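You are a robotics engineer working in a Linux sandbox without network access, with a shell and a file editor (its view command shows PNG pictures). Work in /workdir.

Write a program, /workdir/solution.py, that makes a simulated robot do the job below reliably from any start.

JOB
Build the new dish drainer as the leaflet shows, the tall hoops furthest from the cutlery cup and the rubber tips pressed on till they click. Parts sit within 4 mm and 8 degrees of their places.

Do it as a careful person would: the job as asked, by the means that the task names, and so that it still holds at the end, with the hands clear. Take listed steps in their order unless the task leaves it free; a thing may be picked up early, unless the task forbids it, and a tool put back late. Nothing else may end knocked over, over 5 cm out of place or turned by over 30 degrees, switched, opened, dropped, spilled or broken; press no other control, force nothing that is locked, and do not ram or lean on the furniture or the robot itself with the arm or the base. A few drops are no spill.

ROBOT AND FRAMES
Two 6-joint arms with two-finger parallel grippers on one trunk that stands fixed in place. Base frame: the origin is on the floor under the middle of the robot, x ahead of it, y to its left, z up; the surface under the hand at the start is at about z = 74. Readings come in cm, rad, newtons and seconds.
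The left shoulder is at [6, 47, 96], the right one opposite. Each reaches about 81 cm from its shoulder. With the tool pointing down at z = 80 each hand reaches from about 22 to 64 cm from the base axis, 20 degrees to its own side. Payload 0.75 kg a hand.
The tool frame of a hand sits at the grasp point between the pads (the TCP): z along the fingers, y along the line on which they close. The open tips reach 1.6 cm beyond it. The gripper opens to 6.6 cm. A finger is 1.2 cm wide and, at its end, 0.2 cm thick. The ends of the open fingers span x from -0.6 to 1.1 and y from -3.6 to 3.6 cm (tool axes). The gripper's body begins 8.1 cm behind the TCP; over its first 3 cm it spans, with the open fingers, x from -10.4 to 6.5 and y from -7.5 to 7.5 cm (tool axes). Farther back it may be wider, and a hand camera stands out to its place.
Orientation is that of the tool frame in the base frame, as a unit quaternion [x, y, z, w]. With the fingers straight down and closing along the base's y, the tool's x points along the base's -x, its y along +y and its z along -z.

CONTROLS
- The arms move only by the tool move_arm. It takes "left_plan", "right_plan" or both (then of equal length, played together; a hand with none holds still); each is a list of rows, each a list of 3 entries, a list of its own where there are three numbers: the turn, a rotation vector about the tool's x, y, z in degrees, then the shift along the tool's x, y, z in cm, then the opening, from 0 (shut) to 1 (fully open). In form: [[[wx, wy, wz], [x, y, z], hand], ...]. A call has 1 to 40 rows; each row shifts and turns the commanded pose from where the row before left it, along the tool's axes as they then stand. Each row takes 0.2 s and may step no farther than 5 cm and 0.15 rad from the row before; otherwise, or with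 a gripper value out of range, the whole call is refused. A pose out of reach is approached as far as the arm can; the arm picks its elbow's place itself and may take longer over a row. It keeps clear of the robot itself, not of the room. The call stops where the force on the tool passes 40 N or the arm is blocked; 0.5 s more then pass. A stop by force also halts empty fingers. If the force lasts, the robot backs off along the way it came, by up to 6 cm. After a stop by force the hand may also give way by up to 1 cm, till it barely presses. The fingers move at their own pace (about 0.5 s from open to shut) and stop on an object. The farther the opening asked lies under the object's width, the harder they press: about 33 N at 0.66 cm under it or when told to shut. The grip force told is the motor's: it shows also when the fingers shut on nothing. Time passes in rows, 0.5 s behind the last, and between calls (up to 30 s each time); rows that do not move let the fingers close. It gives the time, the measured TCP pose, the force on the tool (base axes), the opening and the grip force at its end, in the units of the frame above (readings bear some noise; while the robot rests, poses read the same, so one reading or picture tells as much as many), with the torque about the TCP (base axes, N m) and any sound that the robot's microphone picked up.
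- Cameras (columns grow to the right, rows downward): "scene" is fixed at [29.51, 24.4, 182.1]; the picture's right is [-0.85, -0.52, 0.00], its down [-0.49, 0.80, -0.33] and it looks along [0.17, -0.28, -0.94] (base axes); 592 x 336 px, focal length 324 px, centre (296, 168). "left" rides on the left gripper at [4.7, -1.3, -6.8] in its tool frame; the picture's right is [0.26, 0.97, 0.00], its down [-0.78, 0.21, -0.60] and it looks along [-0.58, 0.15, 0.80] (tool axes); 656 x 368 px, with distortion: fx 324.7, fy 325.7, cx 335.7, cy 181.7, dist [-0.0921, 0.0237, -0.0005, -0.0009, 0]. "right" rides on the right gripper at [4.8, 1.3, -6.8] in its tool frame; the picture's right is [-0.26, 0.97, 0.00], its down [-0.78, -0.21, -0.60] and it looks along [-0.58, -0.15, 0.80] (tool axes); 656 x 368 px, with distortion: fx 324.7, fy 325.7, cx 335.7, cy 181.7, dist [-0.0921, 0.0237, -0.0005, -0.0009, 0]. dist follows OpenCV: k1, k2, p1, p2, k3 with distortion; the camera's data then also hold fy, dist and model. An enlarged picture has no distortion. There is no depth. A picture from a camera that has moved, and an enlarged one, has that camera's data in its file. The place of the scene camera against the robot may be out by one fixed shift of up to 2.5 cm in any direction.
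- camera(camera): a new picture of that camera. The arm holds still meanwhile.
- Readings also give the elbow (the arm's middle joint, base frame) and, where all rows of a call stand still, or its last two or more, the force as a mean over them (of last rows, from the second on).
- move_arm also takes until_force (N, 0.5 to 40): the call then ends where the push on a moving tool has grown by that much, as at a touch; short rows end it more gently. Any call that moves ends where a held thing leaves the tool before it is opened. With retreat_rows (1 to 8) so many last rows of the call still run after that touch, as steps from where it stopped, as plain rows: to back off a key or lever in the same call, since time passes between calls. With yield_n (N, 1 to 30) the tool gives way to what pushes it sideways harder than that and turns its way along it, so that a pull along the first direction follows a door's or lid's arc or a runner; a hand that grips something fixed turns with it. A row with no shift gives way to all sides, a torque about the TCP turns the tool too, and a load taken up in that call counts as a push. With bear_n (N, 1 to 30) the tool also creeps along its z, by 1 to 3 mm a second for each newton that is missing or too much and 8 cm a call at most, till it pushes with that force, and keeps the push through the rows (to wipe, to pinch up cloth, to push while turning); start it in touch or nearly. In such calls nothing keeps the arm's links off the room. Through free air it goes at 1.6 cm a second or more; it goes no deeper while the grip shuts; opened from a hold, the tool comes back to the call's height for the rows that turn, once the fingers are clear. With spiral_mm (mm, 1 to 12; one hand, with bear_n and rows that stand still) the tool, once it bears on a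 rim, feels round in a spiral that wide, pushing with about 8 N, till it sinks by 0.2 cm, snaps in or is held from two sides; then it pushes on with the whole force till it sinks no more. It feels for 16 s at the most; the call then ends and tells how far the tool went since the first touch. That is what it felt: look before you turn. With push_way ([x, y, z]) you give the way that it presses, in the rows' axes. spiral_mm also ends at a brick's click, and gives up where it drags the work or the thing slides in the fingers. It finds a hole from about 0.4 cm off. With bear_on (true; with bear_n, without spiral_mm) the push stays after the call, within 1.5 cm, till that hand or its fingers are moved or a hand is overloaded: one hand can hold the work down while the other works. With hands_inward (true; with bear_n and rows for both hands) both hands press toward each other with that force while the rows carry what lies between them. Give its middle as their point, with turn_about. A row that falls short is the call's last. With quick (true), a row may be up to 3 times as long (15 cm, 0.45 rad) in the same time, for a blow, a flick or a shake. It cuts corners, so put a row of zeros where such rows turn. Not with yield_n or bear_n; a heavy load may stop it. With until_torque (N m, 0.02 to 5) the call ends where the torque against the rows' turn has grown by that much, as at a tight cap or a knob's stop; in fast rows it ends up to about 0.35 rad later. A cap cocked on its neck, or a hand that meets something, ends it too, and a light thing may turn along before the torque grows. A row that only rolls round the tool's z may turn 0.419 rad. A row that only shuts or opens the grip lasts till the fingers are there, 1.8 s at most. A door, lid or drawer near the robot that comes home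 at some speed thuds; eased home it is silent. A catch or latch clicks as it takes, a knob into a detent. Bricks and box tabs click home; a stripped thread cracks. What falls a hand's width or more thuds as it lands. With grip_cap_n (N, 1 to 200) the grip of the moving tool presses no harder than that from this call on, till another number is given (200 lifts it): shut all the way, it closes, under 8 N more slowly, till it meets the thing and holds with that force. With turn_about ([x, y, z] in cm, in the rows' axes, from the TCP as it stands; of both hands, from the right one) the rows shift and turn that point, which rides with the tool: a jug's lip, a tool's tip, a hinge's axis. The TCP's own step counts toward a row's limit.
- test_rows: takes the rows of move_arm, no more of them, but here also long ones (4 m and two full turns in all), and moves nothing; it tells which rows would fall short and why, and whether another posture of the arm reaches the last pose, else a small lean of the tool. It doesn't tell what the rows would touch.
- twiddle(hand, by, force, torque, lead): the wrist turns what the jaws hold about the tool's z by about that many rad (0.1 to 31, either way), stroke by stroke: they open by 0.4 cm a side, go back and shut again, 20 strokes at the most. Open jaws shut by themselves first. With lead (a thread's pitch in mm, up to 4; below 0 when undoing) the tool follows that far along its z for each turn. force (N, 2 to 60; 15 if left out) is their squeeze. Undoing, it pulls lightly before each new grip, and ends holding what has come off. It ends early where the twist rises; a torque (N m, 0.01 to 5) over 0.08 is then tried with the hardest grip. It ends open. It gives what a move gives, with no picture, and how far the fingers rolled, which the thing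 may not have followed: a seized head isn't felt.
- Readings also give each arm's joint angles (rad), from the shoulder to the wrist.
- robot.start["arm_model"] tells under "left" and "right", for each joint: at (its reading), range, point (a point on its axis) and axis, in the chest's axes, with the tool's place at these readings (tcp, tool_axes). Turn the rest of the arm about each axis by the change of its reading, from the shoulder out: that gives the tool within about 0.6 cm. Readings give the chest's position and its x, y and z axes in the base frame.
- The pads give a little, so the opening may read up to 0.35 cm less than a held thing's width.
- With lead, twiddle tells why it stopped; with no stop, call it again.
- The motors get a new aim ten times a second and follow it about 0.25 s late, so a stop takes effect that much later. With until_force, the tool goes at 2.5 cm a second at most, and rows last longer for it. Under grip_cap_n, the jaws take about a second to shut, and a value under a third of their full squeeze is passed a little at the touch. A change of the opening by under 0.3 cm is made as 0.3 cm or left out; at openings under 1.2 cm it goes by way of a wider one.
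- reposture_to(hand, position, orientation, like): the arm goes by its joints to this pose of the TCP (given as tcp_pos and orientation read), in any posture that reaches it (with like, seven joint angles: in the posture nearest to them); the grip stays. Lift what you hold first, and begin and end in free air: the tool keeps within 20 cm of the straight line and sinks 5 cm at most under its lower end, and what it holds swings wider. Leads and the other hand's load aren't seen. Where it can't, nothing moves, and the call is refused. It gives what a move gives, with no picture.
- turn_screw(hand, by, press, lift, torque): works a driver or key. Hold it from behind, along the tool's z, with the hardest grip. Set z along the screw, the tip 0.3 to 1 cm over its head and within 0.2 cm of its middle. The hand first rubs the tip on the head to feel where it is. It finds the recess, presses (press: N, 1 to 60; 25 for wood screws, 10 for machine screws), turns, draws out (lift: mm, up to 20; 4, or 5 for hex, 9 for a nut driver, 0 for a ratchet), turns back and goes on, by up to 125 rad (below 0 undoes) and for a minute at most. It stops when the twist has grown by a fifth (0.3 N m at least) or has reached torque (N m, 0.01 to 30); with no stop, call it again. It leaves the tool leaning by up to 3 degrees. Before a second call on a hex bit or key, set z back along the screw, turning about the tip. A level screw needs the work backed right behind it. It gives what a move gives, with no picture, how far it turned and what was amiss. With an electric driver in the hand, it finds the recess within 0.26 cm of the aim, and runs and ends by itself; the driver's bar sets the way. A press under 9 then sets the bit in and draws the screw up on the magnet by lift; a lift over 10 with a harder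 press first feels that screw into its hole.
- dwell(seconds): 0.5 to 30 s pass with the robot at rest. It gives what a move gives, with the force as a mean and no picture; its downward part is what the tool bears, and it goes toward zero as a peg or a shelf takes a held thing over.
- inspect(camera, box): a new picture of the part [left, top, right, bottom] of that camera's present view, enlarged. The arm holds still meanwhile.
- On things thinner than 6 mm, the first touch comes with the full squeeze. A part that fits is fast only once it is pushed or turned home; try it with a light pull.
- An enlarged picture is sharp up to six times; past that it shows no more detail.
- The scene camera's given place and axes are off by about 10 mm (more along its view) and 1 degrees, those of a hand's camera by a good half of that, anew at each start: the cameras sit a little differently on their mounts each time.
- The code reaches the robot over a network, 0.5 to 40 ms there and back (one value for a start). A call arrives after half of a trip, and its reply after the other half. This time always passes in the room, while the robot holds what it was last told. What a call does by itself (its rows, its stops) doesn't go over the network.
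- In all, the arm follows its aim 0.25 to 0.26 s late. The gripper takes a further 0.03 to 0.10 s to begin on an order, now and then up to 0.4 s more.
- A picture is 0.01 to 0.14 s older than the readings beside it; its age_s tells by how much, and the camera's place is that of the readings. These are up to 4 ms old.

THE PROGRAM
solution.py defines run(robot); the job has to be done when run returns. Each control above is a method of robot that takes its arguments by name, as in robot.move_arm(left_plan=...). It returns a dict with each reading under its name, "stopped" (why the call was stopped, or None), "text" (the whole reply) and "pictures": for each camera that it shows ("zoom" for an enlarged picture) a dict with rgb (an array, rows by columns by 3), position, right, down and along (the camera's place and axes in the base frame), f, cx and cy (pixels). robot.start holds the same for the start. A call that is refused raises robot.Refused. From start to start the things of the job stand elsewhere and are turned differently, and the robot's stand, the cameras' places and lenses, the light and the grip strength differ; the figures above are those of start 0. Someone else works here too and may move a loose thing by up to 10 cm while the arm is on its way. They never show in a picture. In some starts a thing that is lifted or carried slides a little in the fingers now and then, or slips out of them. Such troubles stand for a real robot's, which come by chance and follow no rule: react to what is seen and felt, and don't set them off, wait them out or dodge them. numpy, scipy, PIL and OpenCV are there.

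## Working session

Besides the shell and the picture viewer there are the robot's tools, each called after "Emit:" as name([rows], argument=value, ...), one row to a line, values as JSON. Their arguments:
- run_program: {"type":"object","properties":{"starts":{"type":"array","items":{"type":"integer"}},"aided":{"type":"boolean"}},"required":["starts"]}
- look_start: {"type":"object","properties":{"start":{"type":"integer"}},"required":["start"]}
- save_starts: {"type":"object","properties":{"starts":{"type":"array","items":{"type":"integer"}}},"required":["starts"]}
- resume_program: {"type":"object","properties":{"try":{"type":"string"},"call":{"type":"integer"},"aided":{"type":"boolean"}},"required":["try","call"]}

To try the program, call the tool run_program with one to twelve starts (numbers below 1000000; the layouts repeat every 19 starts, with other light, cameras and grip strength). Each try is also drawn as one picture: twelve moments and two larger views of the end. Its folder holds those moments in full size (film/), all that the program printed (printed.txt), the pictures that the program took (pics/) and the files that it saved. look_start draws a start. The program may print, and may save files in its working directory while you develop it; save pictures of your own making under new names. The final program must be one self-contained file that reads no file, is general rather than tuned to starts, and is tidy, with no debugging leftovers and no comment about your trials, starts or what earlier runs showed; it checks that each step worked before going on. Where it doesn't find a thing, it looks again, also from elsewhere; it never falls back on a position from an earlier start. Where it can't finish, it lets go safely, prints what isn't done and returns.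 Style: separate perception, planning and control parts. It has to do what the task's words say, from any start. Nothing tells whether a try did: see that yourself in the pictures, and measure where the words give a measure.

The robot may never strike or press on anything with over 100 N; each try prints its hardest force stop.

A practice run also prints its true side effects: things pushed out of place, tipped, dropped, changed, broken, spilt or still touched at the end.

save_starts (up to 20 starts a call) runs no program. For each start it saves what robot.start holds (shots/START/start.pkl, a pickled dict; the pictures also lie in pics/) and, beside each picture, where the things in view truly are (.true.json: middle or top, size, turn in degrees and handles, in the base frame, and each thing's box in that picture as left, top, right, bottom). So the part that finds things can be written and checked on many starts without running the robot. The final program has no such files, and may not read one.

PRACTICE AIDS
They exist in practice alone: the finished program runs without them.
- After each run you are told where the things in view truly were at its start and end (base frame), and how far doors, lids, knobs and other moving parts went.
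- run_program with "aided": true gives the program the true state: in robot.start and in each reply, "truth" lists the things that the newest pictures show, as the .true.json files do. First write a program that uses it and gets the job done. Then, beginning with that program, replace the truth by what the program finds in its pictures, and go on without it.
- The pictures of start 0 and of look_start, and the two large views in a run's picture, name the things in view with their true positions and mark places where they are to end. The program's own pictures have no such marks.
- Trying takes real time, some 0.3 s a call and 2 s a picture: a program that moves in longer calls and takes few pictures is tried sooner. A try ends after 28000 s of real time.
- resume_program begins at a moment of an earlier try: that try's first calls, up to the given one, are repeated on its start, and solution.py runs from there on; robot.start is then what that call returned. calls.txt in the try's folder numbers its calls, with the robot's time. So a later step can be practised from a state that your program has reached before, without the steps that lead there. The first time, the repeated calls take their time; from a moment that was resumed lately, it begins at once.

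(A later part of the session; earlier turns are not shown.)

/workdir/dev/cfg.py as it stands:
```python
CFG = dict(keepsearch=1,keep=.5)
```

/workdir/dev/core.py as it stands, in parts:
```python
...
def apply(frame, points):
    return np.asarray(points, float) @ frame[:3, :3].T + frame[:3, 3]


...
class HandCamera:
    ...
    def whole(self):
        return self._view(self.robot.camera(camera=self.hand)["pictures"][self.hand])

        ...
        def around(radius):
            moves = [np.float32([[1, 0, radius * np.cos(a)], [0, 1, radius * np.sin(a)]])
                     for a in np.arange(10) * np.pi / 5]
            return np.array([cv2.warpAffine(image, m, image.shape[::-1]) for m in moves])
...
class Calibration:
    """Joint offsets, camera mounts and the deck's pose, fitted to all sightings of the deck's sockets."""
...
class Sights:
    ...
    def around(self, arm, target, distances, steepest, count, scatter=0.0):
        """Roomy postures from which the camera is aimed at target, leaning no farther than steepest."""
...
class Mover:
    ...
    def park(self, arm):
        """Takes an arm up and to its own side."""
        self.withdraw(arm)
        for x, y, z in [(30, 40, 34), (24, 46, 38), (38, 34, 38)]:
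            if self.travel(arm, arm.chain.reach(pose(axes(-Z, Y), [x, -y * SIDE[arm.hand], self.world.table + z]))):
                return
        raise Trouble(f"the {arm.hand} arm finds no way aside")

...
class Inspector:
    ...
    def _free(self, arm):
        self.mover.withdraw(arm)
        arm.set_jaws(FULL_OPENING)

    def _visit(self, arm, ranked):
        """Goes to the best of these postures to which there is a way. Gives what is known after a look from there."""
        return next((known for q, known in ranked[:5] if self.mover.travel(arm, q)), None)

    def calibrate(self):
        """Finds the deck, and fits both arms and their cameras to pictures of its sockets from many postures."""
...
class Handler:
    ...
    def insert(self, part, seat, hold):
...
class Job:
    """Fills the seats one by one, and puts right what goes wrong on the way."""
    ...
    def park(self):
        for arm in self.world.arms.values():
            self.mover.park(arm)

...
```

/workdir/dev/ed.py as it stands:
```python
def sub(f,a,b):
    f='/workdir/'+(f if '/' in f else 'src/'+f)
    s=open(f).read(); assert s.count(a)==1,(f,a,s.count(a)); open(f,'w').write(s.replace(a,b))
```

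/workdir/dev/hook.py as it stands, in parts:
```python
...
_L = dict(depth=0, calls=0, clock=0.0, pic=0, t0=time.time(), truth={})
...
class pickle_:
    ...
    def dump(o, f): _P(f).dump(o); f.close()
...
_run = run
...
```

```bash
cd /workdir; cat src/70_arm.py src/72_mover.py src/74_inspector.py src/76_handler.py
```

```text
# ======================================================================================
# Control: one arm
# ======================================================================================
class Arm:
    """Drives one arm by its joints, making up for their sag and friction."""

    SAG = np.array([0, 0.015, 0.010, 0.011, 0.007, 0])
    FRICTION = np.array([0.0045, 0.001, 0.0072, 0.0028, 0.0016, 0.0055])
    LOADED_FRICTION = np.array([0, 0.0095, 0, 0, 0, 0])
    STIFFNESS = 100 * np.array([120, 225, 200, 45, 70, 10])

    def __init__(self, robot, hand):
        self.robot, self.hand = robot, hand
        self.chain = Chain(hand, robot.start)
        self.camera = HandCamera(robot, hand, self.chain)
        self.read(robot.start)
        self.trim, self.way = np.zeros(6), np.zeros(6)
        self.aim, self.jaws, self.in_step = self.q, 1.0, False
        self.gripped, self.snaps = 0.0, 0

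    def read(self, reply):
        self.reply = reply
        self.q = joint_reading(reply, self.hand, self.chain)
        self.opening = reply[self.hand + "_opening"]

    @property
    def tool(self):
        return self.chain.tool(self.q)

    @property
    def emptied(self):
        """Whether what the jaws had gripped has gone."""
        return self.opening < 0.4 * self.gripped

    def shape(self, q=None, opening=None):
        return arm_things(self.hand, self.chain, self.q if q is None else q, self.opening if opening is None else opening)

    def _aim_for(self, q):
        """The command that brings the joints to q, each coming the way it last went."""
        load = self.chain.load(q)
        return q - self.SAG * load + self.way * (self.FRICTION + self.LOADED_FRICTION * abs(load)) + self.trim

    def _rows(self, aim, pace):
        """Rows that take the command to these joint angles."""
        count = 1
        while True:
            poses = [self.chain.forward(self.aim + (aim - self.aim) * k / count) for k in range(count + 1)]
            steps = [inverse(a) @ b for a, b in zip(poses, poses[1:])]
            worst = max(np.max(np.divide(gap(np.eye(4), step), (4.8, 0.145))) for step in steps) / pace
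            if worst <= 1:
                self.aim = aim
                return [[np.degrees(rotation_vector(step[:3, :3])).tolist(), step[:3, 3].tolist(), self.jaws]
                        for step in steps]
            count = max(count + 1, int(count * worst))

    def _still(self, count):
        return [[[0, 0, 0], [0, 0, 0], self.jaws]] * count

    def _play(self, rows):
        for first in range(0, len(rows), 40):
            self.read(self.robot.move_arm(**{self.hand + "_plan": rows[first:first + 40]}))
            self.snaps += any(line.startswith("heard") and ("snap" in line or "click" in line)
                              for line in self.reply["text"].splitlines())
            if self.reply["stopped"] or "out of reach" in self.reply["text"]:
                self.way[:], self.aim, self.in_step = 0, self.q, False
                raise Trouble(f"the {self.hand} arm stopped: {self.reply['stopped'] or 'out of reach'}")
            if self.emptied:
                raise Trouble(f"the {self.hand} hand has lost what it held")

    def synchronise(self):
        """Makes the robot's command the same as the one kept here. Needs free air."""
        self.trim[:] = 0
        self.aim = self._aim_for(self.q)
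        tool = self.chain.forward(self.aim)
        try:
            self.read(self.robot.reposture_to(hand=self.hand, position=tool[:3, 3].tolist(),
                                              orientation=Rotation.from_matrix(tool[:3, :3]).as_quat().tolist(),
                                              like=np.insert(self.aim, 2, 0).tolist()))
            self.in_step = True
        except self.robot.Refused:
            self.aim = self.q

    def follow(self, path, pace=1.0, pause=0, learn=0.0):
        """Goes through these joint readings, with pause rows of rest at each."""
        rows, last = [], self.q
        for q in path:
            self.way = np.clip((q - last) / 0.0015, -1, 1)
            rows += self._rows(self._aim_for(q), pace) + self._still(pause)
            last = q
        self._play(rows)
        self.trim = np.clip(self.trim + learn * (last - self.q), -0.02, 0.02)

    def readings_for(self, tool):
        return self.chain.exact(tool, self.q)

    def glide(self, tool, speed=6.0):
        """Goes to this pose along a straight line."""
        start, path = self.tool, [self.q]
        count = int(max(np.divide(gap(start, tool), (1.0, 0.08)))) + 1
        for k in range(1, count + 1):
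            path.append(self.chain.exact(between(start, tool, k / count), path[-1]))
        if self.chain.room(np.array(path[1:])).min() < -0.12:
            raise Trouble(f"the {self.hand} arm cannot go straight there")
        self.follow(path[1:], speed / 24)

    def miss(self, tool, points):
        """By how much these points of the tool would have to move for it to be at this pose."""
        return apply(tool, points) - apply(self.tool, points)

    def settle(self, tool, points, tolerance, tries=6):
        """Brings these points of the tool within tolerance of their places. Gives the miss that is left."""
        for attempt in range(tries + 1):
            miss = np.linalg.norm(self.miss(tool, points) * (1, 1, 0.4), axis=1).max()
            if miss < tolerance or attempt == tries:
                return miss
            self.follow([self.readings_for(tool)], learn=0.5)

    def bear(self, q, force, direction=-Z):
        """Bends the soft joints so that the tool, held up at readings q, presses in this direction with this force."""
        torques = force * direction @ self.chain.jacobian(q)[:3]
        self._play(self._rows(self._aim_for(q) + torques / self.STIFFNESS, 0.15))

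    def set_jaws(self, opening):
        """Opens or shuts the jaws to this width."""
        jaws = float(np.clip(opening / FULL_OPENING, 0, 1))
        if jaws != self.jaws:
            self.jaws, self.gripped = jaws, 0.0
            self._play(self._still(1))

    def grip(self):
        """Shuts the jaws, and gives the width at which they stop."""
        self.set_jaws(0)
        self.gripped = self.opening
        return self.gripped

    def feel(self):
        """Stands still for a moment, so that the jaws follow what they hold."""
        self.read(self.robot.dwell(seconds=1.0))
# ======================================================================================
# Control: moving through free air
# ======================================================================================
class Mover:
    """Takes the arms from place to place, clear of the things and of each other."""

    def __init__(self, world):
        self.world = world

    def withdraw(self, arm):
        """Takes an arm out from among the things: an empty hand first back along its fingers, and then up."""
        space, held = Space(self.world, arm), self.world.held_by(arm)
        if space.clearance(arm.q, arm.opening) < 0.8 * ROOMY:
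            if not held and space.clearance(arm.q, arm.opening) < 0.9:
                arm.glide(backed(arm.tool, STAND_OFF), 5)
            arm.glide(space.way_out(arm.tool, Z, arm.opening), 8)

    def travel(self, arm, q):
        """Goes to these readings. Tells whether there was a way."""
        if not arm.in_step:
            arm.synchronise()
        path = Space(self.world, arm).route(arm.q, q, arm.opening)
        if path is not None and abs(q - arm.q).max() > 0.002:
            arm.trim *= 0.3
            arm.follow(path, 0.7 if self.world.held_by(arm) else 1.0, pause=1, learn=0.5)
            arm.in_step &= bool(abs(arm.q - q).max() < 0.03)
        return path is not None

    def park(self, arm):
        """Takes an arm up and to its own side."""
        self.withdraw(arm)
        for x, y, z in [(30, 40, 34), (24, 46, 38), (38, 34, 38)]:
            if self.travel(arm, arm.chain.reach(pose(axes(-Z, Y), [x, -y * SIDE[arm.hand], self.world.table + z]))):
                return
        raise Trouble(f"the {arm.hand} arm finds no way aside")

    def bring(self, arm, tool, onward=()):
        """Goes to this pose; the other arm makes room for that, and for going on to the onward poses."""
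        other = self.world.other(arm)
        self.withdraw(arm)
        q = arm.chain.exact(tool, arm.chain.reach(tool))
        if not self.world.held_by(other):
            near = Space(self.world, arm, [*self.world.parts, DECK])
            alone = Space(self.world, arm, [*self.world.parts, DECK], [])
            postures = [q, *map(arm.chain.reach, onward)]
            if any(near.clearance(at, arm.opening) < alone.clearance(at, arm.opening) for at in postures):
                self.park(other)
            if self.travel(arm, q):
                return
            self.park(other)
        if not self.travel(arm, q):
            self.park(arm)
            if not self.travel(arm, q):
                raise Trouble(f"the {arm.hand} arm finds no free way")
# ======================================================================================
# Control: looking
# ======================================================================================
def resting(part):
    """The subject for a part that no hand holds."""
    frame, turn = part.pose, 0.04 if part.kind.turns == 2 else 1e-3
    hidden = part.kind.depth + 0.1 if part.placed and part.kind is not TIP else holder_height(part.kind)
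    return Subject(part.body, frame, frame, (0.04, 0.04, turn, 0.15, 0.15, 0.3), frame[2, 3] + hidden if lean(frame) < 0.25 else 0)


class Inspector:
    """Moves the hands' cameras to good places and brings the world up to date from what they show."""

    GOOD, FAIR = 0.65, 0.4

    def __init__(self, world, mover):
        self.world, self.mover, self.sights = world, mover, Sights(world)

    def _snap(self, arm, subject=None):
        if subject:
            reach = subject.body.box + np.sign(subject.body.box - subject.body.middle)
            view = arm.camera.zoom(apply(subject.guess, reach), arm.q)
        else:
            view = arm.camera.whole()
        view.blockers = self.world.robot_in_view(arm, view.q)
        return view

    def _free(self, arm):
        self.mover.withdraw(arm)
        arm.set_jaws(FULL_OPENING)

    def _visit(self, arm, ranked):
        """Goes to the best of these postures to which there is a way. Gives what is known after a look from there."""
        return next((known for q, known in ranked[:5] if self.mover.travel(arm, q)), None)

    def calibrate(self):
        """Finds the deck, and fits both arms and their cameras to pictures of its sockets from many postures."""
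        world = self.world
        calibration = Calibration({hand: arm.camera for hand, arm in world.arms.items()})
        for hand, arm in world.arms.items():
            for attempt in range(40):
                if calibration.count(hand) >= 10:
                    break
                found = bool(calibration.stays) and attempt % 8 < 7
                middle = calibration.deck[:3, 3] if found else np.array([46, 0, world.table])
                postures = self.sights.around(arm, middle + [-2, 0, 2], (24, 36), 1.0 if found else 0.6, 10, 5 if found else 3 + attempt / 2)
                if self._visit(arm, [(q, True) for q in itertools.islice(postures, 5)]):
                    if calibration.add(arm.camera.whole(), middle):
                        world.table, world.deck = calibration.table, calibration.deck
                        world.leaflet = stay_pose(calibration.stays[0], world.table)
            if calibration.count(hand) < 6:
                raise Trouble("the deck was not found")
            self.mover.park(arm)

    def seek(self, arms, low, high, count=6):
        """A search over this box, made of new pictures from these arms, or None if they cannot look there."""
        points = np.array(list(itertools.product(*np.linspace(0.9 * low + 0.1 * high, 0.1 * low + 0.9 * high, 5).T)))
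        known, views = np.zeros((len(points), 3, 3)), []
        for arm in arms:
            self._free(arm)
            for _ in range(count // len(arms)):
                after = self._visit(arm, self.sights.for_region(arm, points, known))
                if after is not None:
                    known = after
                    views.append(self._snap(arm))
        return Search(views, low, high, self.world.table) if len(views) > 1 else None

    def _fit(self, views, subject):
        fit = Fit(views, subject)
        if fit.quality > self.GOOD:
            return fit
        wide = Fit(views, subject._replace(spread=np.multiply(subject.spread, 3.5)))
        return max(fit, Fit(views, subject._replace(guess=wide.pose)), key=lambda fit: fit.quality)

    def measure(self, arm, subject, without, steepest=1.3, fewest=2):
        """The fit of a subject to new pictures from this arm, or None if it does not show."""
        self._free(arm)
        things, views, fit = self.world.things(without), [], None
        known = np.diag(1 / np.square(subject.spread))
        while len(views) < fewest + 2:
            known = self._visit(arm, self.sights.for_subject(arm, subject, things, known, steepest, not views))
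            if known is None:
                break
            views.append(covered(self._snap(arm, subject), things))
            if len(views) >= fewest:
                fit = self._fit(views, subject)
                if fit.quality < self.GOOD and len(views) > fewest:
                    latest = self._fit(views[-fewest:], subject)
                    fit = latest if latest.quality > fit.quality + 0.2 else fit
                if fit.quality > self.GOOD and fit.doubt < 0.07:
                    break
        return fit if fit and fit.quality > self.FAIR else None

    def _update(self, arm, part, subject):
        fit = self.measure(arm, subject, [part])
        if not fit:
            raise Lost(part)
        part.pose = fit.pose

    def in_hand(self, part):
        """Measures with the other hand's camera how a part sits in the fingers."""
        subject = Subject(part.body, part.pose, backed(part.holder.tool, -0.5), (0.05, 0.08, 0.04, 0.3, 0.15, 0.3), 0)
        self._update(self.world.other(part.holder), part, subject)

    def at_rest(self, arm, part):
        """Measures a part that no hand holds."""
        self._update(arm, part, resting(part))

    def near_hand(self, part):
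        """Searches all round the fingers for a part that has swung in them. Tells whether it is there."""
        arm, reach = part.holder, part.body.size + 1
        search = self.seek([self.world.other(arm)], arm.tool[:3, 3] - reach, arm.tool[:3, 3] + reach, 4)
        for frame in search.find(part.kind, 1, self.world.things([part]), upright=False) if search else []:
            if part.body.clearance(frame, apply(arm.tool, np.outer([-1, 0, 1], Z)), 9) < 1:
                part.pose = frame
                return True
        return False

    def glance(self, arm, part):
        """Tells whether a part shows, from where the hand stands, as it should, and then corrects its pose a little."""
        subject = resting(part)._replace(pivot=backed(arm.tool, -STAND_OFF), spread=(0.02, 0.02, 0.03, 0.15, 0.2, 0.06))
        fit = Fit([covered(self._snap(arm), self.world.things([part]))], subject)
        if fit.quality > self.GOOD:
            part.pose = fit.pose
        return fit.quality > self.GOOD

    def overview(self, parts):
        """Looks over the deck, and gives those of these parts that do not show clearly where they should be."""
        world, unclear = self.world, []
        corners = apply(world.deck, block((-17, -12, 1), (17, 12, 13)))
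        views = []
        for arm in world.arms.values():
            search = self.seek([arm], corners.min(axis=0), corners.max(axis=0), 3)
            views += search.views if search else []
            self.mover.park(arm)
        for part in parts:
            fit = Fit([covered(view, world.things([part])) for view in views], resting(part)) if views else None
            if fit and fit.quality > self.GOOD and fit.doubt < 0.12:
                part.pose = fit.pose
            else:
                unclear.append(part)
        return unclear

    def _sockets(self, arm, fewest):
        """The deck's pose by the holes of its sockets, or None if they are not near their places."""
        deck = self.world.deck
        fit = self.measure(arm, Subject(HOLES, deck, deck, (1e-4, 1e-4, 0.008, 0.15, 0.15, 0.03), 0), [DECK], 0.8, fewest)
        return stay_pose([*fit.pose[:2, 3], heading(fit.pose)], self.world.table) if fit and fit.quality > 0.5 else None

    def _deck_anew(self, arm):
        """Searches for the deck by its holes and by the wires that stand in them."""
        world = self.world
        wires = [apply(inverse(world.deck) @ part.pose, part.body.core["black"]) for part in world.parts
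                 if part.placed and part.kind in (HANDLE, TALL_HOOP, LOW_HOOP)]
        corners = apply(world.deck, block((-22, -17, 0), (22, 17, 13)))
        surveyed, world.surveyed = world.surveyed, False
        try:
            search = self.seek([arm], corners.min(axis=0), corners.max(axis=0), 4)
        finally:
            world.surveyed = surveyed
        loose = [(part.body, part.pose) for part in world.parts if not part.placed]
        return search.stand(np.vstack([SOCKETS[:, :3], *wires]), world.deck, loose) if search else world.deck

    def deck(self, arm):
        """Checks where the deck stands, and finds it anew if it has been moved. Tells how far it has gone."""
        world, before = self.world, self.world.deck
        for attempt in range(5):
            found = self._sockets(arm, 3 if attempt else 1)
            if found is None:
                world.deck = self._deck_anew(arm)
                continue
            moved = np.linalg.norm(apply(found, HOLES.box) - apply(before, HOLES.box), axis=1).max()
            if moved < 0.15 or attempt:
                world.deck = before if moved < 0.15 else found
                return moved
        raise Trouble("the deck was not found again")
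# ======================================================================================
# Control: handling parts
# ======================================================================================
TCP = np.zeros((1, 3))


class Handler:
    """Picks parts up, passes them from hand to hand, sets them down and puts them in their seats."""

    def __init__(self, world, mover, inspector):
        self.world, self.mover, self.inspector = world, mover, inspector

    def _grip(self, arm, part, grasp):
        """Goes in from the stand-off and shuts the jaws on the part."""
        tool = part.pose @ grasp.frame
        arm.glide(backed(tool, STAND_OFF * 0.65), 5)
        arm.settle(backed(tool, STAND_OFF * 0.6), TCP, 0.1)
        arm.glide(tool, 3)
        if np.linalg.norm(arm.miss(tool, TCP)) > 0.7 or arm.settle(tool, TCP, 0.12, tries=3) > 0.3:
            raise Trouble(f"the fingers did not get round the {part.kind.name}")
        if not max(grasp.width - 0.55, 0.08) < arm.grip() < grasp.width + 0.35:
            arm.set_jaws(grasp.opening)
            raise Trouble(f"the fingers did not close on the {part.kind.name}")

    def _let_go(self, part, seat=None):
        arm, opening = part.holder, part.grasp.opening
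        part.pass_to(None, seat=seat)
        arm.set_jaws(opening)
        arm.glide(backed(arm.tool, STAND_OFF), 4)
        self.mover.withdraw(arm)

    def _approach(self, arm, part, grasp):
        """Takes the open hand to the stand-off before a part."""
        tool = part.pose @ grasp.frame
        ready = backed(tool, STAND_OFF)
        self.mover.withdraw(arm)
        arm.set_jaws(grasp.opening)
        self.mover.bring(arm, Space(self.world, arm, others=[]).way_out(ready, Z, grasp.opening), [ready, tool])
        arm.glide(ready, 8)

    def pick(self, part, hold):
        arm, grasp = hold.arm, hold.grasp
        part.pose = hold.frame
        self._approach(arm, part, grasp)
        if not self.inspector.glance(arm, part):
            self.inspector.at_rest(arm, part)
            self._approach(arm, part, grasp)
        self._grip(arm, part, grasp)
        part.pass_to(arm, grasp)
        arm.glide(shifted(arm.tool, 2.5 * Z), 4)
        self.mover.withdraw(arm)

    def hand_over(self, part, hold):
        giver, taker, grasp = part.holder, hold.arm, hold.grasp
        self.mover.bring(giver, hold.frame @ inverse(part.relative))
        self.inspector.in_hand(part)
        if hands_apart(part.grasp.moved(inverse(part.relative)), grasp, giver.hand) < 0.3:
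            raise Trouble(f"the {part.kind.name} has slid in the fingers")
        tool = part.pose @ grasp.frame
        taker.set_jaws(grasp.opening)
        self.mover.bring(taker, Space(self.world, taker).way_out(tool, -tool[:3, 2], grasp.opening, STAND_OFF))
        self._grip(taker, part, grasp)
        opening = part.grasp.opening
        part.pass_to(taker, grasp)
        giver.set_jaws(opening)
        giver.glide(Space(self.world, giver).way_out(giver.tool, -giver.tool[:3, 2], opening, STAND_OFF), 5)

    def _over(self, part, frame, height):
        """The tool pose that holds the part so high over this pose."""
        return shifted(frame, height * Z) @ inverse(part.relative)

    def _bring_over(self, part, frame, height):
        arm, low, there = part.holder, self._over(part, frame, height), self._over(part, frame, 0)
        self.mover.bring(arm, Space(self.world, arm, others=[]).way_out(low, Z, arm.opening), [low, there, backed(there, STAND_OFF)])

    def _check_in_hand(self, part):
        """Measures how the part sits in the fingers, and gives up the plan if that has changed much."""
        before = part.relative
        self.inspector.in_hand(part)
        if np.linalg.norm(apply(before, part.body.marks) - apply(part.relative, part.body.marks), axis=1).max() > 1.2:
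            raise Trouble(f"the {part.kind.name} has slid in the fingers")

    def set_down(self, part, hold):
        arm = part.holder
        self._bring_over(part, hold.frame, 3)
        self._check_in_hand(part)
        arm.glide(self._over(part, hold.frame, 0.6), 5)
        arm.glide(self._over(part, hold.frame, -0.1), 2)
        part.pose = hold.frame
        self._let_go(part)
        self.inspector.at_rest(self.world.other(arm), part)

    def put_away(self, part):
        """Lays a part, just as it is held, on the table in front of the deck."""
        corners = apply(part.pose, part.body.corners)
        foot = np.r_[corners[:, :2].mean(axis=0), min(corners[:, 2].min(), part.holder.tool[2, 3] - 2)]
        frame = shifted(part.pose, apply(self.world.deck, [8 * SIDE[part.holder.hand], -15.5, 0.2]) - foot)
        self._bring_over(part, frame, 3)
        part.holder.glide(self._over(part, frame, 0), 3)
        self._let_go(part)

    def draw_deck(self, hold, distance):
        """Takes the deck by its ledge and draws it so far toward the robot. It turns a little as it comes."""
        world, arm, ledge = self.world, hold.arm, Part(self.world, LEDGE, hold.frame)
        self._approach(arm, ledge, hold.grasp)
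        self._grip(arm, ledge, hold.grasp)
        start, way = arm.tool, -world.deck[:3, 1]
        q = arm.readings_for(shifted(start, distance * way))
        for force in range(0, 22, 3):
            arm.bear(q, force, way)
            if (arm.tool - start)[:3, 3] @ way > distance - 0.5:
                break
        arm.bear(arm.q, 0)
        shift = (arm.tool - start)[:3, 3] * (1, 1, 0)
        world.deck = shifted(world.deck @ LEDGE_PLACE, shift) @ pose(rot_z(-0.035 * shift @ way)) @ inverse(LEDGE_PLACE)
        arm.set_jaws(hold.grasp.opening)
        arm.glide(backed(arm.tool, STAND_OFF), 4)
        self.inspector.deck(arm)

    def _goal(self, part, seat):
        """The seat's pose, turned as the part is."""
        return min(self.world.seat_pose(seat) @ turns(part.kind), key=lambda frame: gap(frame, part.pose)[1])

    def _offset(self, part, goal):
        """How far the part's feet are beside their places, and how high over them."""
        offsets = apply(part.pose, part.body.feet) - apply(goal, part.body.feet)
        return np.linalg.norm(offsets[:, :2], axis=1).max(), offsets[:, 2].mean()

    def _line_up(self, part, goal):
        """Comes down in short steps till the part is just over its seat and in line with it."""
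        arm, depth = part.holder, part.kind.depth
        for tolerance in (0.07, 0.09, 0.12, 0.15):
            arm.glide(self._over(part, goal, depth + 1.5), 5)
            for height in (1.1, 0.8, 0.55, 0.35):
                arm.follow([arm.readings_for(self._over(part, goal, depth + height))], 0.15, learn=0.6)
            if self._offset(part, goal)[0] < tolerance:
                break
        return self._offset(part, goal)[0]

    def _enter(self, part, goal):
        """Brings a part's foot in. If it is held up, it is pressed straight down so that the lead-in can guide it."""
        arm, start = part.holder, self._offset(part, goal)[1]
        arm.glide(self._over(part, goal, start - 0.9), 3)
        for force in (4, 7, None):
            height = self._offset(part, goal)[1]
            if height < start - 0.7 or force is None:
                return height < start - 0.7
            arm.bear(arm.readings_for(self._over(part, goal, height)), force)

    def _lower(self, part, goal):
        """Lowers a part into its seat as far as it goes freely. Tells whether that is far enough."""
        if part.kind is not TIP and not self._enter(part, goal):
            return False
        for height in [0.5] if part.kind is TIP else [*np.arange(part.kind.depth - 2.0, 0.5, -2.2), -0.35]:
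            part.holder.glide(self._over(part, goal, height), 3)
            if self._offset(part, goal)[1] > height + 0.8:
                return False
        return True

    def _press(self, part, goal):
        """Presses a tip harder and harder till it clicks or slides aside. Tells whether it clicked."""
        arm, snaps = part.holder, part.holder.snaps
        q = arm.readings_for(self._over(part, goal, 0))
        for force in (6, 10, 14, 18, 22):
            arm.bear(q, force)
            if arm.snaps > snaps or self._offset(part, goal)[0] > 0.35:
                break
        arm.bear(arm.q, 0)
        return arm.snaps > snaps

    def insert(self, part, seat, hold):
        arm, observer, height = part.holder, self.world.other(part.holder), part.kind.depth + 2
        self._bring_over(part, hold.frame, height)
        if seat.base:
            self.inspector.at_rest(observer, seat.base.part)
        elif self.inspector.deck(observer) > 1.0:
            raise Trouble("the deck has been moved")
        arm.glide(self._over(part, self._goal(part, seat), height + 3), 8)
        self._check_in_hand(part)
        goal, snaps = self._goal(part, seat), arm.snaps
        aim = shifted(goal, 0.12 * (part.mishaps > 1) * rot_z(2.4 * part.mishaps) @ X)
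        self._line_up(part, aim)
        if not self._lower(part, aim) or part.kind is TIP and arm.snaps == snaps and not self._press(part, aim):
            arm.glide(self._over(part, goal, height), 4)
            raise Trouble(f"the {part.kind.name} did not go in")
        part.pose, seat.part = goal, part
        self._let_go(part, seat)
        self.inspector.at_rest(observer, part)
```

```bash
cd /workdir; cat src/90_job.py; cat dev/hook.py; cat build.py mk.sh
```

```text
# ======================================================================================
# The job
# ======================================================================================
class Job:
    """Fills the seats one by one, and puts right what goes wrong on the way."""

    PATIENCE = 14

    def __init__(self, robot):
        self.world = World({hand: Arm(robot, hand) for hand in HANDS})
        self.mover = Mover(self.world)
        self.inspector = Inspector(self.world, self.mover)
        self.handler = Handler(self.world, self.mover, self.inspector)
        self.seats = leaflet_steps()

    def missing(self):
        wanted = collections.Counter(seat.kind for seat in self.seats)
        return wanted - collections.Counter(part.kind for part in self.world.parts)

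    def free_arms(self):
        return [arm for arm in self.world.arms.values() if not self.world.held_by(arm)]

    def nearest_arm(self, place):
        return min(self.free_arms(), key=lambda arm: np.linalg.norm(arm.chain.shoulder - place))

    def look_over(self, middle, reach, kinds, upright):
        """Takes the missing parts of these kinds that are within reach of middle into the world."""
        world = self.world
        arms = [self.nearest_arm(np.r_[middle, world.table])] if abs(middle[1]) > 12 else self.free_arms()
        search = self.inspector.seek(arms, np.r_[middle - reach, world.table], np.r_[middle + reach, world.table + 14])
        for kind in kinds if search else []:
            if count := self.missing()[kind]:
                world.parts += [Part(world, kind, frame) for frame in search.find(kind, count, world.things(), upright)]

    def survey(self, hint=None):
        """Finds all missing parts: on their trays, round the hinted place, or anywhere on the table."""
        world = self.world
        for wider in (0, 4, 8):
            for place, kinds in TRAYS:
                if sum(self.missing()[kind] for kind in kinds) > (hint is not None and not wider):
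                    self.look_over(apply(world.leaflet, [*place, 0])[:2], np.array([20, 17]) + wider, kinds, True)
            if self.missing() and hint is not None:
                self.look_over(hint[:2], np.array([13, 13]) + wider, self.missing(), False)
        for place in itertools.product((0, -25, 25, -48, 48), (-8, 12)):
            if self.missing():
                self.look_over(apply(world.leaflet, [*place, 0])[:2], np.array([17, 17]), self.missing(), False)
        if self.missing():
            raise Trouble("not found: " + ", ".join(kind.name for kind in self.missing()))
        world.surveyed = True

    def find_anew(self, part):
        """Searches for a lost part. If no hand had it, its neighbours may have been moved as well."""
        world, hint = self.world, apply(part.pose, part.body.middle)
        gone = [other for other in world.parts if other is part or other.carrier is part
                or not (part.holder or part.placed or other.holder or other.placed)]
        world.parts, world.surveyed = [other for other in world.parts if other not in gone], False
        for seat in self.seats:
            seat.part = None if seat.part in gone else seat.part
        self.take_stock(hint)

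    def take_stock(self, hint=None):
        self.clear_hands()
        self.inspector.deck(self.nearest_arm(self.world.deck[:3, 3]))
        self.survey(hint)

    def clear_hands(self):
        for arm in self.world.arms.values():
            if not self.world.held_by(arm) and arm.jaws == 0:
                arm.set_jaws(arm.opening + 1.25)
            self.mover.withdraw(arm)

    def recover(self, part, lost):
        """After a mishap with this part: gets the hands clear and finds out where the part is."""
        part.mishaps += 1
        if part.holder:
            part.holder.feel()
            if part.holder.emptied or lost and not self.inspector.near_hand(part):
                return self.find_anew(part)
        elif lost:
            return self.find_anew(part)
        self.clear_hands()
        if not part.holder:
            self.inspector.at_rest(self.nearest_arm(part.pose[:3, 3]), part)

    def seated(self, seat):
        """Whether the seat's part sits as it should."""
        part, goal = seat.part, self.world.seat_pose(seat)
        offset = apply(part.pose, part.body.middle) - apply(goal, part.body.middle)
        turn = abs(wrapped(heading(inverse(goal) @ part.pose), np.pi)) if part.kind.turns == 2 else 0
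        return part.kind is TIP or np.linalg.norm(offset) < 0.36 and max(turn, lean(inverse(goal) @ part.pose)) < np.radians(6.5)

    def choose(self, seat):
        """The part to go on with, and the best plan for it. A part in a hand comes first, then a stray one."""
        world, best, chosen = self.world, NO_PLAN, None
        loose = sorted((part for part in world.parts if part.kind is seat.kind and not part.placed), key=lambda part: part.pose[0, 3])
        strays = [part for part in loose if lean(part.pose) > 0.25 or abs(apply(inverse(world.deck), part.pose[:3, 3])[0]) < 18]
        for part in [part for part in loose if part.holder] or strays or loose:
            plan = Planner(world, part, world.seat_pose(seat)).plan(best.cost - 0.3)
            if plan.cost < best.cost - 0.3:
                best, chosen = plan, part
        if not chosen:
            raise Trouble(f"no way was found to bring the {seat.kind.name} to its place")
        return chosen, best

    def advance(self, seat, part, plan):
        """Does the next step toward filling a seat."""
        if not part.holder:
            self.handler.pick(part, plan.first)
        elif plan.way == "pass":
            self.handler.hand_over(part, plan.second)
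        elif plan.way == "rest":
            self.handler.set_down(part, plan.second)
        else:
            self.handler.insert(part, seat, plan.second)

    def attempt(self, action, part=None):
        """Does something, with this part or with none, and recovers if it goes wrong."""
        for _ in range(4):
            try:
                return action()
            except Trouble as trouble:
                print(f"Looking again, as {trouble}.")
                lost = isinstance(trouble, Lost) and trouble.part in self.world.parts
                part = trouble.part if lost else part
                action = functools.partial(self.recover, part, lost) if part in self.world.parts else self.take_stock
        raise Trouble("one mishap followed another")

    def empty_seat(self):
        """The first seat that is still to be filled. A part that sits badly counts as loose again."""
        for seat in self.seats:
            if seat.part and not self.seated(seat):
                print(f"The {seat.kind.name} does not sit right.")
                seat.part.pass_to(None)
                seat.part.mishaps += 1
                seat.part = None
        held = [part.kind for part in self.world.parts if part.holder]
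        empty = [seat for seat in self.seats if not seat.part and (not seat.base or seat.base.part)]
        return next((seat for seat in empty if seat.kind in held or not held), None)

    def draw_near(self):
        """Draws the deck nearer if the dish's seat is too far for the right hand, but never far from its first place."""
        world, arm = self.world, self.world.arms["right"]
        beyond = np.linalg.norm((apply(world.deck, [*DISH_SEAT, 0]) - arm.chain.shoulder)[:2]) - 65.5
        allowed = 3.5 - gap(world.deck, world.leaflet)[0]
        if beyond > 0 and allowed > 1 and len(self.free_arms()) == 2:
            self.handler.draw_deck(hold_on_deck(world, arm), min(beyond + 2, allowed))

    def build(self):
        steps = collections.Counter()
        while seat := self.empty_seat():
            steps[seat] += 1
            if steps[seat] > self.PATIENCE:
                raise Trouble(f"the {seat.kind.name} would not go in")
            if seat.kind is DISH:
                self.attempt(self.draw_near)
            part, plan = self.choose(seat)
            self.attempt(functools.partial(self.advance, seat, part, plan), part)

    def check(self):
        """Looks at all parts once more."""
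        for part in self.inspector.overview([seat.part for seat in self.seats]):
            if part in self.world.parts:
                self.attempt(functools.partial(self.inspector.at_rest, self.nearest_arm(part.pose[:3, 3]), part), part)

    def complete(self):
        for _ in range(3):
            self.build()
            self.check()
            if not self.empty_seat():
                return
        raise Trouble("not all parts stay in their places")

    def park(self):
        for arm in self.world.arms.values():
            self.mover.park(arm)

    def leave(self):
        """Puts down what the hands hold, and takes them out of the way."""
        for arm in self.world.arms.values():
            with contextlib.suppress(Trouble):
                if part := self.world.held_by(arm):
                    self.handler.put_away(part)
            with contextlib.suppress(Trouble):
                self.mover.park(arm)

    def run(self):
        try:
            self.park()
            self.inspector.calibrate()
            self.survey()
            self.complete()
            print("The drainer is built.")
        except Trouble as trouble:
            undone = collections.Counter(seat.kind.name for seat in self.seats if not seat.part)
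            print(f"Gave up: {trouble}. Not put in:", ", ".join(f"{name} ({count})" for name, count in undone.items()))
        self.leave()


def run(robot):
    Job(robot).run()
# ---------------- development hook (never part of the final file) ----------------
import os, time, pickle, traceback, re, sys
np.set_printoptions(precision=2, suppress=True, linewidth=200)
_L = dict(depth=0, calls=0, clock=0.0, pic=0, t0=time.time(), truth={})
def LOG(*a):
    with open('log.txt', 'a') as f: print('%4d %4.0f ' % (_L['calls'], _L['clock']) + ' ' * _L['depth'], *a, file=f)
def _pz(T): return '[%.2f %.2f %.2f h%.0f l%.1f]' % (*T[:3, 3], np.degrees(heading(T)), np.degrees(lean(T)))
def _d(o):
    if isinstance(o, Part): return o.kind.name + _pz(o.pose)
    if isinstance(o, Arm): return o.hand
    if isinstance(o, Seat): return 'seat ' + o.kind.name
    if isinstance(o, Hold):
        g = o.grasp.frame
        return '%s(%.1f,%.1f,%.1f p%d l%d c%.1f)' % (o.arm.hand[0], *apply(g, [.15, 0, .6]), np.degrees(np.arccos(np.clip(-g[2, 2], -1, 1))), np.degrees(np.arcsin(min(1, abs(g[2, 1])))), o.cost)
    if isinstance(o, Plan): return 'plan %.1f %s %s %s' % (o.cost, _d(o.first), o.way, _d(o.second)) if o.way else 'noplan'
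    if isinstance(o, Fit): return 'fit q%.2f n%d v%d d%.3f step %s %s' % (o.quality, o.count, len(o.views), o.doubt, np.degrees(o.step[:3]).round(1), o.step[3:].round(2))
    if isinstance(o, (float, np.floating)): return '%.2f' % o
    if isinstance(o, (bool, np.bool_, int, str)): return str(o)
    if type(o) is tuple: return ' '.join(map(_d, o))
    return ''
class _Robot:
    def __init__(s, r): s.r = r; s.start = r.start; s.Refused = r.Refused
    def __getattr__(s, n):
        def call(**k):
            _L['calls'] += 1
            try: o = getattr(s.r, n)(**k)
            except s.Refused as e:
                LOG('REFUSED', n, str(e)[:200]); raise
            _L['clock'] = o.get('clock', _L['clock']); _L['last'] = o
            odd = [l for l in o['text'].split('\n') if l.strip() and not re.match(r'stops so far|(left|right)_|clock|chest|Picture|picture|(left|right) joints allow', l)]
            odd = [l for l in odd if l not in _L.setdefault('plain', set())]
            if n in ('camera', 'inspect'): odd = []
            if odd or o['stopped']: LOG('!!', n, o['stopped'], ' | '.join(odd)[:260], [o.get(h + '_joint angles') for h in HANDS] if o['stopped'] or 'leant' in o['text'] else '')
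            for t in o.get('truth') or []: _L['truth'].setdefault(t['name'], []).append(t)
            return o
        return call
def _draw(f):
    ims = []; k = 0
    for o in getattr(f, 'outlines', []):
        im = (255 * (o.view.rgb / 255.) ** .65).astype(np.uint8)
        for p in o.pixels:
            ok = f.matched[k] if hasattr(f, 'matched') and k < len(f.matched) else 0
            cv2.circle(im, tuple(int(round(a)) for a in p), 1, (0, 255, 0) if ok else (255, 0, 0), -1); k += 1
        ims.append(cv2.resize(im, (492, 276), interpolation=cv2.INTER_AREA))
    return ims
def _save(ims, name):
    if not ims: return ''
    os.makedirs('dbg', exist_ok=True); _L['pic'] += 1; n = '%03d_%s' % (_L['pic'], name)
    cv2.imwrite('dbg/' + n + '.jpg', np.hstack(ims)[:, :, ::-1], [cv2.IMWRITE_JPEG_QUALITY, 80]); return n
def _wrap(cls, name, pre=True):
    f = getattr(cls, name)
    def g(self, *a, **k):
        head = ' '.join(x for x in map(_d, a) if x)
        if pre: LOG('>', name, head)
        _L['depth'] += 1; _L['fit'] = None
        try: r = f(self, *a, **k)
        except Trouble as e:
            _L['depth'] -= 1; LOG('X', name, e, _fitinfo(name, True)); raise
        _L['depth'] -= 1
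        after = ' '.join(_d(x) for x in a if isinstance(x, Part))
        if isinstance(r, Fit): _L['fit'] = r
        info = _fitinfo(name, r is None and name == 'measure')
        if not pre: LOG('=', name, head if not after else after, '->', _d(r) if not isinstance(r, Fit) else '', info)
        return r
    setattr(cls, name, g)
def _fitinfo(name, bad):
    f = _L.get('fit'); _L['fit'] = None
    if f is None or name not in ('measure', 'glance'): return ''
    if bad or f.quality < CFG.get('keep', 0.5):
        pickle.dump((f.views, f.subject), open('fit_%03d.pkl' % (_L['pic'] + 1), 'wb'))
    return _d(f) + ' ' + _save(_draw(f), name)
_fi = Fit.__init__
def _fi2(s, *a, **k): _fi(s, *a, **k); _L['fit'] = s
Fit.__init__ = _fi2
for c, names in [(Handler, 'pick hand_over set_down insert draw_deck'), (Inspector, 'calibrate'), (Job, 'survey recover find_anew check')]:
    for n in names.split(): _wrap(c, n)
for c, names in [(Inspector, 'measure glance deck _deck_anew in_hand at_rest near_hand'), (Job, 'choose'), (Arm, 'settle'), (Handler, '_line_up _enter _lower _press'), (Mover, 'park')]:
    for n in names.split(): _wrap(c, n, False)
_se = Job.seated
def _se2(s, seat):
    p = seat.part; g = s.world.seat_pose(seat); r = inverse(g) @ p.pose
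    if getattr(p, '_shown', None) is p.relative: return _se(s, seat)
    p._shown = p.relative
    LOG('SEATED', p.kind.name, (apply(r, p.body.middle) - p.body.middle).round(2), 'lean %.1f' % np.degrees(lean(r)), 'turn %.1f' % np.degrees(wrapped(heading(r), np.pi)) if p.kind.turns == 2 else '')
    return _se(s, seat)
Job.seated = _se2
_sj = Arm.set_jaws
def _sj2(s, o):
    _sj(s, o)
    if o == 0: LOG('gripped', s.hand, s.opening)
Arm.set_jaws = _sj2
_be = Arm.bear
def _be2(s, q, f, *a):
    _be(s, q, f, *a); LOG('bear', f, 'off', (s.tool[:3, 3] - s.chain.tool(q)[:3, 3]).round(2), 'F', s.reply[s.hand + '_contact_force'], 'turn %.1f' % np.degrees(gap(s.tool, s.chain.tool(q))[1]))
Arm.bear = _be2
_ca = Calibration.add
def _ca2(s, v, m):
    r = _ca(s, v, m); _L.setdefault('cal', []).append(int(r)); _L['calobj'] = s; return r
Calibration.add = _ca2
_sf = Search.find
def _sf2(s, kind, most, things, upright):
    r = _sf(s, kind, most, things, upright)
    ims = []
    for v in s.views:
        im = (255 * (v.rgb / 255.) ** .65).astype(np.uint8)
        for T in r:
            for _, px in hulls(v, kind.body, T): cv2.polylines(im, [px.round().astype(np.int32)], True, (0, 255, 0))
        ims.append(cv2.resize(im, (492, 276), interpolation=cv2.INTER_AREA))
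    bad = len(r) < most
    if bad and CFG.get('keepsearch'): pickle.dump((s.views, s.low, kind.name, things), open('search_%03d.pkl' % (_L['pic'] + 1), 'wb'))
    LOG('find', kind.name, len(r), 'of', most, *map(_pz, r), _save(ims, 'find') if bad or not upright else '')
    return r
Search.find = _sf2
class _Stop(BaseException): pass
class _P(pickle.Pickler):
    def persistent_id(s, o):
        if isinstance(o, _Robot): return 'robot'
        for k, v in globals().items():
            if o is v and isinstance(v, (Kind, Body)): return k
        if isinstance(o, Body):
            for k, v in globals().items():
                if isinstance(v, Kind) and v.body is o: return k + '.body'
        if isinstance(o, type) and o.__name__ in globals() and globals()[o.__name__] is o and o.__module__ == __name__: return o.__name__
class _U(pickle.Unpickler):
    def persistent_load(s, k): return _L['robot'] if k == 'robot' else eval(k)
class pickle_:
    loads = staticmethod(pickle.loads)
    @staticmethod
    def dump(o, f): _P(f).dump(o); f.close()
_pk = pickle; pickle = pickle_
_ch = Job.choose
def _ch2(s, seat):
    k = s.seats.index(seat)
    if k >= CFG.get('stop', 99): raise _Stop()
    if k != _L.get('seat'):
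        _L['seat'] = k
        if k == 0 and 'calobj' in _L:
            LOG('cal', ''.join(map(str, _L['cal'])), 'table %.2f' % s.world.table, _pz(s.world.deck), *[np.degrees(a.chain.error[:6]).round(1) for a in s.world.arms.values()])
        os.makedirs('state', exist_ok=True); pickle.dump(s, open('state/%02d_%d.pkl' % (k, _L['calls']), 'wb'))
        LOG('==== seat', k, seat.kind.name, 'real %.0f' % (time.time() - _L['t0']))
    return _ch(s, seat)
Job.choose = _ch2
_fo = Arm.follow
def _fo2(s, path, *a, **k):
    q0, t0 = s.q, s.trim.copy(); _fo(s, path, *a, **k)
    _L.setdefault('moves', []).append((s.hand, len(path), k.get('learn', 0), q0, path[-1], s.aim, s.q, s.way.copy(), t0, s.chain.load(s.q), s.chain.jacobian(s.q)))
Arm.follow = _fo2
_print = print
def print(*a, **k):
    if 'file' in k: return _print(*a, **k)
    LOG('PRINT', *a)
    if CFG.get('print'): _print(*a)
_run = run
def run(robot):
    robot = _L['robot'] = _Robot(robot)
    try:
        if CFG.get('state'):
            job = _U(open(CFG['state'], 'rb')).load(); _L['calls'] = int(CFG['state'].split('_')[-1][:-4])
            if 'script' in CFG: CFG['script'](job)
            else: job.complete(); job.leave()
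        else: _run(robot)
    except _Stop: pass
    except Exception:
        LOG(traceback.format_exc()); _print(traceback.format_exc()[-300:])
    pickle.dump(_L.get('moves'), open('moves.pkl', 'wb'))
    import resource; LOG('END real %.0f cpu %.0f mb %.0f' % (time.time() - _L['t0'], time.process_time(), resource.getrusage(0).ru_maxrss / 1024))
import glob, sys
parts=[open(f).read().strip('\n') for f in sorted(glob.glob('/workdir/src/*.py'))]
src='\n\n\n'.join(parts)+'\n'
open('/workdir/dev/core.py','w').write(src)
if len(sys.argv)>1:
    src+='\n\n'+'\n'.join(open(f).read() for f in sys.argv[1:])
open('/workdir/solution.py','w').write(src)
#!/bin/bash
# usage: ./mk.sh "dict(stop=3)" [extra files]
cd /workdir; echo "CFG = ${1:-{\}}" > dev/cfg.py; shift; python3 build.py dev/cfg.py dev/hook.py "$@"; python3 -m py_compile solution.py
```

```bash
cd /workdir; cat dev/ed.py dev/vw.py; cat dev/s_cup.py | head -20; grep -n "cal \|calibrate" runs/026_start*/log.txt | cut -c1-260; du -sh runs; df -h /workdir | tail -1
```

```text
def sub(f,a,b):
    f='/workdir/'+(f if '/' in f else 'src/'+f)
    s=open(f).read(); assert s.count(a)==1,(f,a,s.count(a)); open(f,'w').write(s.replace(a,b))
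import sys,pickle; sys.path.insert(0,'/workdir/dev')
from core import *
np.set_printoptions(precision=2,suppress=True,linewidth=200)
def load(run):
    d=pickle.load(open(f'/workdir/runs/{run}/data.pkl','rb'))
    for it in d['items']: it['view'].gray=it['view'].rgb.astype(np.float32).mean(2)
    return d
def sheet(ims,n=2,sc=1,out='/workdir/view/t.png',labels=None,gamma=1):
    o=[]
    for k,im in enumerate(ims):
        im=np.ascontiguousarray(im[:,:,::-1]) if im.ndim==3 else cv2.cvtColor(im.astype(np.uint8),cv2.COLOR_GRAY2BGR)
        if gamma!=1: im=(255*(im/255.)**gamma).astype(np.uint8)
        if sc!=1: im=cv2.resize(im,None,fx=sc,fy=sc,interpolation=cv2.INTER_AREA if sc<1 else cv2.INTER_CUBIC)
        cv2.putText(im,str(labels[k] if labels else k),(3,14),0,.5,(0,255,255),1); o.append(im)
    h=max(i.shape[0] for i in o); w=max(i.shape[1] for i in o)
    o=[cv2.copyMakeBorder(i,0,h-i.shape[0],0,w-i.shape[1],0) for i in o]
    while len(o)%n: o.append(np.zeros_like(o[0]))
    cv2.imwrite(out,np.vstack([np.hstack(o[j:j+n]) for j in range(0,len(o),n)]))
def ortho(v,F,a,b,step=.02,grid=1):
    """resample the x-y plane of frame F; x right, y up; ticks each grid cm"""
    xs,ys=np.meshgrid(np.arange(a[0],a[1],step),np.arange(b[1],b[0],-step))
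    im=sample(v.rgb,v.project(apply(F,np.stack([xs,ys,0*xs],-1)))).copy()
    for x in np.arange(np.ceil(a[0]/grid)*grid,a[1],grid):
        c=int(round((x-a[0])/step)); cv2.putText(im,'%g'%x,(c-6,im.shape[0]-4),0,.35,(255,0,0),1)
        for y in np.arange(np.ceil(b[0]/grid)*grid,b[1],grid):
            r=int(round((b[1]-y)/step)); cv2.drawMarker(im,(c,r),(255,0,0),0,3)
    for y in np.arange(np.ceil(b[0]/grid)*grid,b[1],grid): cv2.putText(im,'%g'%y,(1,int((b[1]-y)/step)+3),0,.35,(255,0,0),1)
    return im
def hit(v,px,z=None,plane=None):
    d=v.pose[:3,:3]@np.r_[(np.array(px)-v.centre)/v.focal,1]; o=v.pose[:3,3]
    n,c=(Z,z) if plane is None else plane
    return o+d*(c-o@n)/(d@n)
def draw(f,gamma=1):
    ims=[]; k=0
    for o in f.outlines:
        im=o.view.rgb.copy()
        for p in o.pixels:
            ok=f.matched[k] if hasattr(f,'matched') and k<len(f.matched) else 0
            cv2.circle(im,tuple(int(round(a)) for a in p),1,(0,255,0) if ok else (255,0,0),-1); k+=1
        ims.append(im)
    return ims
import core
class _U(pickle.Unpickler):
    def persistent_load(s,k): return None if k=='robot' else eval(k,vars(core))
def unp(f): return _U(open(f if f[0]=='/' else '/workdir/runs/'+f,'rb')).load()
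def why(space,q,opening):
    """which term limits the clearance"""
    things=space.arm.shape(q,opening)
    if space.carried: things.append((space.carried[0],things[-1][1]@space.carried[1]))
    placed=[apply(f,b.corners) for b,f in things]; out={}
    out['self']=things[1][0].distances(apply(inverse(things[1][1]),placed[3])).min()
    ac=np.vstack(placed[1:])[:,1]; out['wall']=min(ac.min()-space.walls[0],space.walls[1]-ac.max())
    for k,(p,e) in enumerate(zip(placed,space.EXTRA)):
        if k>=2:
            out['floor%d'%k]=p[:,2].min()-space.floor+.7-2*e
            for j,(b,back) in enumerate(space.solids): out['solid%d_%d'%(j,k)]=b.distances(apply(back,p)).min()+.7-2*e
        for j,c in enumerate(space.clouds): out['link%d_thing%d/%d'%(k,j,len(space.clouds))]=things[k][0].clearance(things[k][1],c,9)-e
    return {k:round(float(v),2) for k,v in sorted(out.items(),key=lambda kv:kv[1])[:3]}
def _script(job):
    seat=job.seats[17]; part,plan=job.choose(seat); job.handler.pick(part,plan.first)
    part,plan=job.choose(seat); h=job.handler; arm=part.holder; obs=job.world.other(arm); ins=job.inspector
    h._bring_over(part,plan.second.frame,3.2); ins.deck(obs)
    arm.glide(h._over(part,h._goal(part,seat),3.2),8)
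    ins.in_hand(part)
    sub=Subject(part.body, part.pose, backed(part.holder.tool, -0.5), (0.05, 0.08, 0.04, 0.3, 0.15, 0.3), 0)
    things=job.world.things([part]); views=[]; wh=[]
    for k in range(10):
        ins._visit(obs, ins.sights.for_subject(obs, sub, things, np.diag(1/np.square(sub.spread)), 1.3, False)[k%3:])
        views.append(covered(ins._snap(obs,sub),things)); wh.append(covered(ins._snap(obs),job.world.things([DECK])))
    pickle.dump((views,wh,sub,job.world.deck),open('cup.pkl','wb'))
CFG['script']=_script
runs/026_start1/log.txt:3:   4    6  > calibrate 
runs/026_start1/log.txt:15:  96  223  cal 01111111110000000110111100111101 table 74.04 [56.89 0.81 74.04 h-87 l0.0] [-0.5 -0.3 -0.1  1.8 -0.6  0.7] [-0.7  0.3  0.2  1.8  0.1 -0.9]
runs/026_start15/log.txt:3:   4    6  > calibrate 
runs/026_start15/log.txt:15:  72  145  cal 11111111111111111111 table 73.92 [57.56 1.43 73.92 h-91 l0.0] [ 1.2  0.2  0.1 -4.  -2.8  2.3] [-1.1  0.1  0.2  3.  -2.5 -4.4]
runs/026_start7/log.txt:3:   4    6  > calibrate 
runs/026_start7/log.txt:15:  75  153  cal 111111111111111101111 table 73.83 [52.27 5.42 73.83 h-91 l0.0] [ 0.   0.   0.5 -1.7  1.3  2.2] [ 2.1 -0.2 -0.1 -5.2 -0.2 -1.7]
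runs/026_start9/log.txt:3:   4    6  > calibrate 
runs/026_start9/log.txt:15:  75  176  cal 1111101111111011111111 table 74.07 [53.34 -14.47 74.07 h-87 l0.0] [-0.6 -0.2 -0.   1.7  0.6 -2.4] [-0.6  0.1 -0.2  2.2  0.7 -1.3]
1.8G	runs
/dev/vda        252G  3.3G   78G   4% /
```

```bash
cd /workdir; python3 - <<'E'
import sys; sys.path.insert(0,'dev')
from ed import sub
sub('dev/hook.py',"        else: _run(robot)","        elif 'script' in CFG: CFG['script'](Job(robot))\n        else: _run(robot)")
E
cat > dev/s_cal.py <<'E'
def _script(job):
    fails=[]
    _old=Calibration.add
    def add(s,v,m):
        r=_old(s,v,m)
        if not r: fails.append((v.hand,v.q,v.rgb,v.pose,m))
        return r
    Calibration.add=add
    job.park(); job.inspector.calibrate(); w=job.world; ins=job.inspector; cal=_L['calobj']
    out=[]; rnd=np.random.default_rng(1)
    for hand,arm in w.arms.items():
        ins._free(arm)
        for k in range(70):
            tgt=apply(w.deck,[rnd.uniform(-14,8),rnd.uniform(-8,6),3])
            post=list(itertools.islice(ins.sights.around(arm,tgt,(18,32),1.05,10,0),5))
            if not ins._visit(arm,[(q,True) for q in post]): continue
            v=arm.camera.whole()
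            out.append(dict(hand=hand,q=v.q,qr=arm.q,aim=arm.aim,way=arm.way.copy(),rgb=v.rgb,tgt=tgt))
        job.mover.park(arm)
    pickle.dump(dict(out=out,cal=cal,job=job,fails=fails),open('cal.pkl','wb'))
CFG['script']=_script
E
./mk.sh "dict(print=1)" dev/s_cal.py
```

```text
(no output)
```

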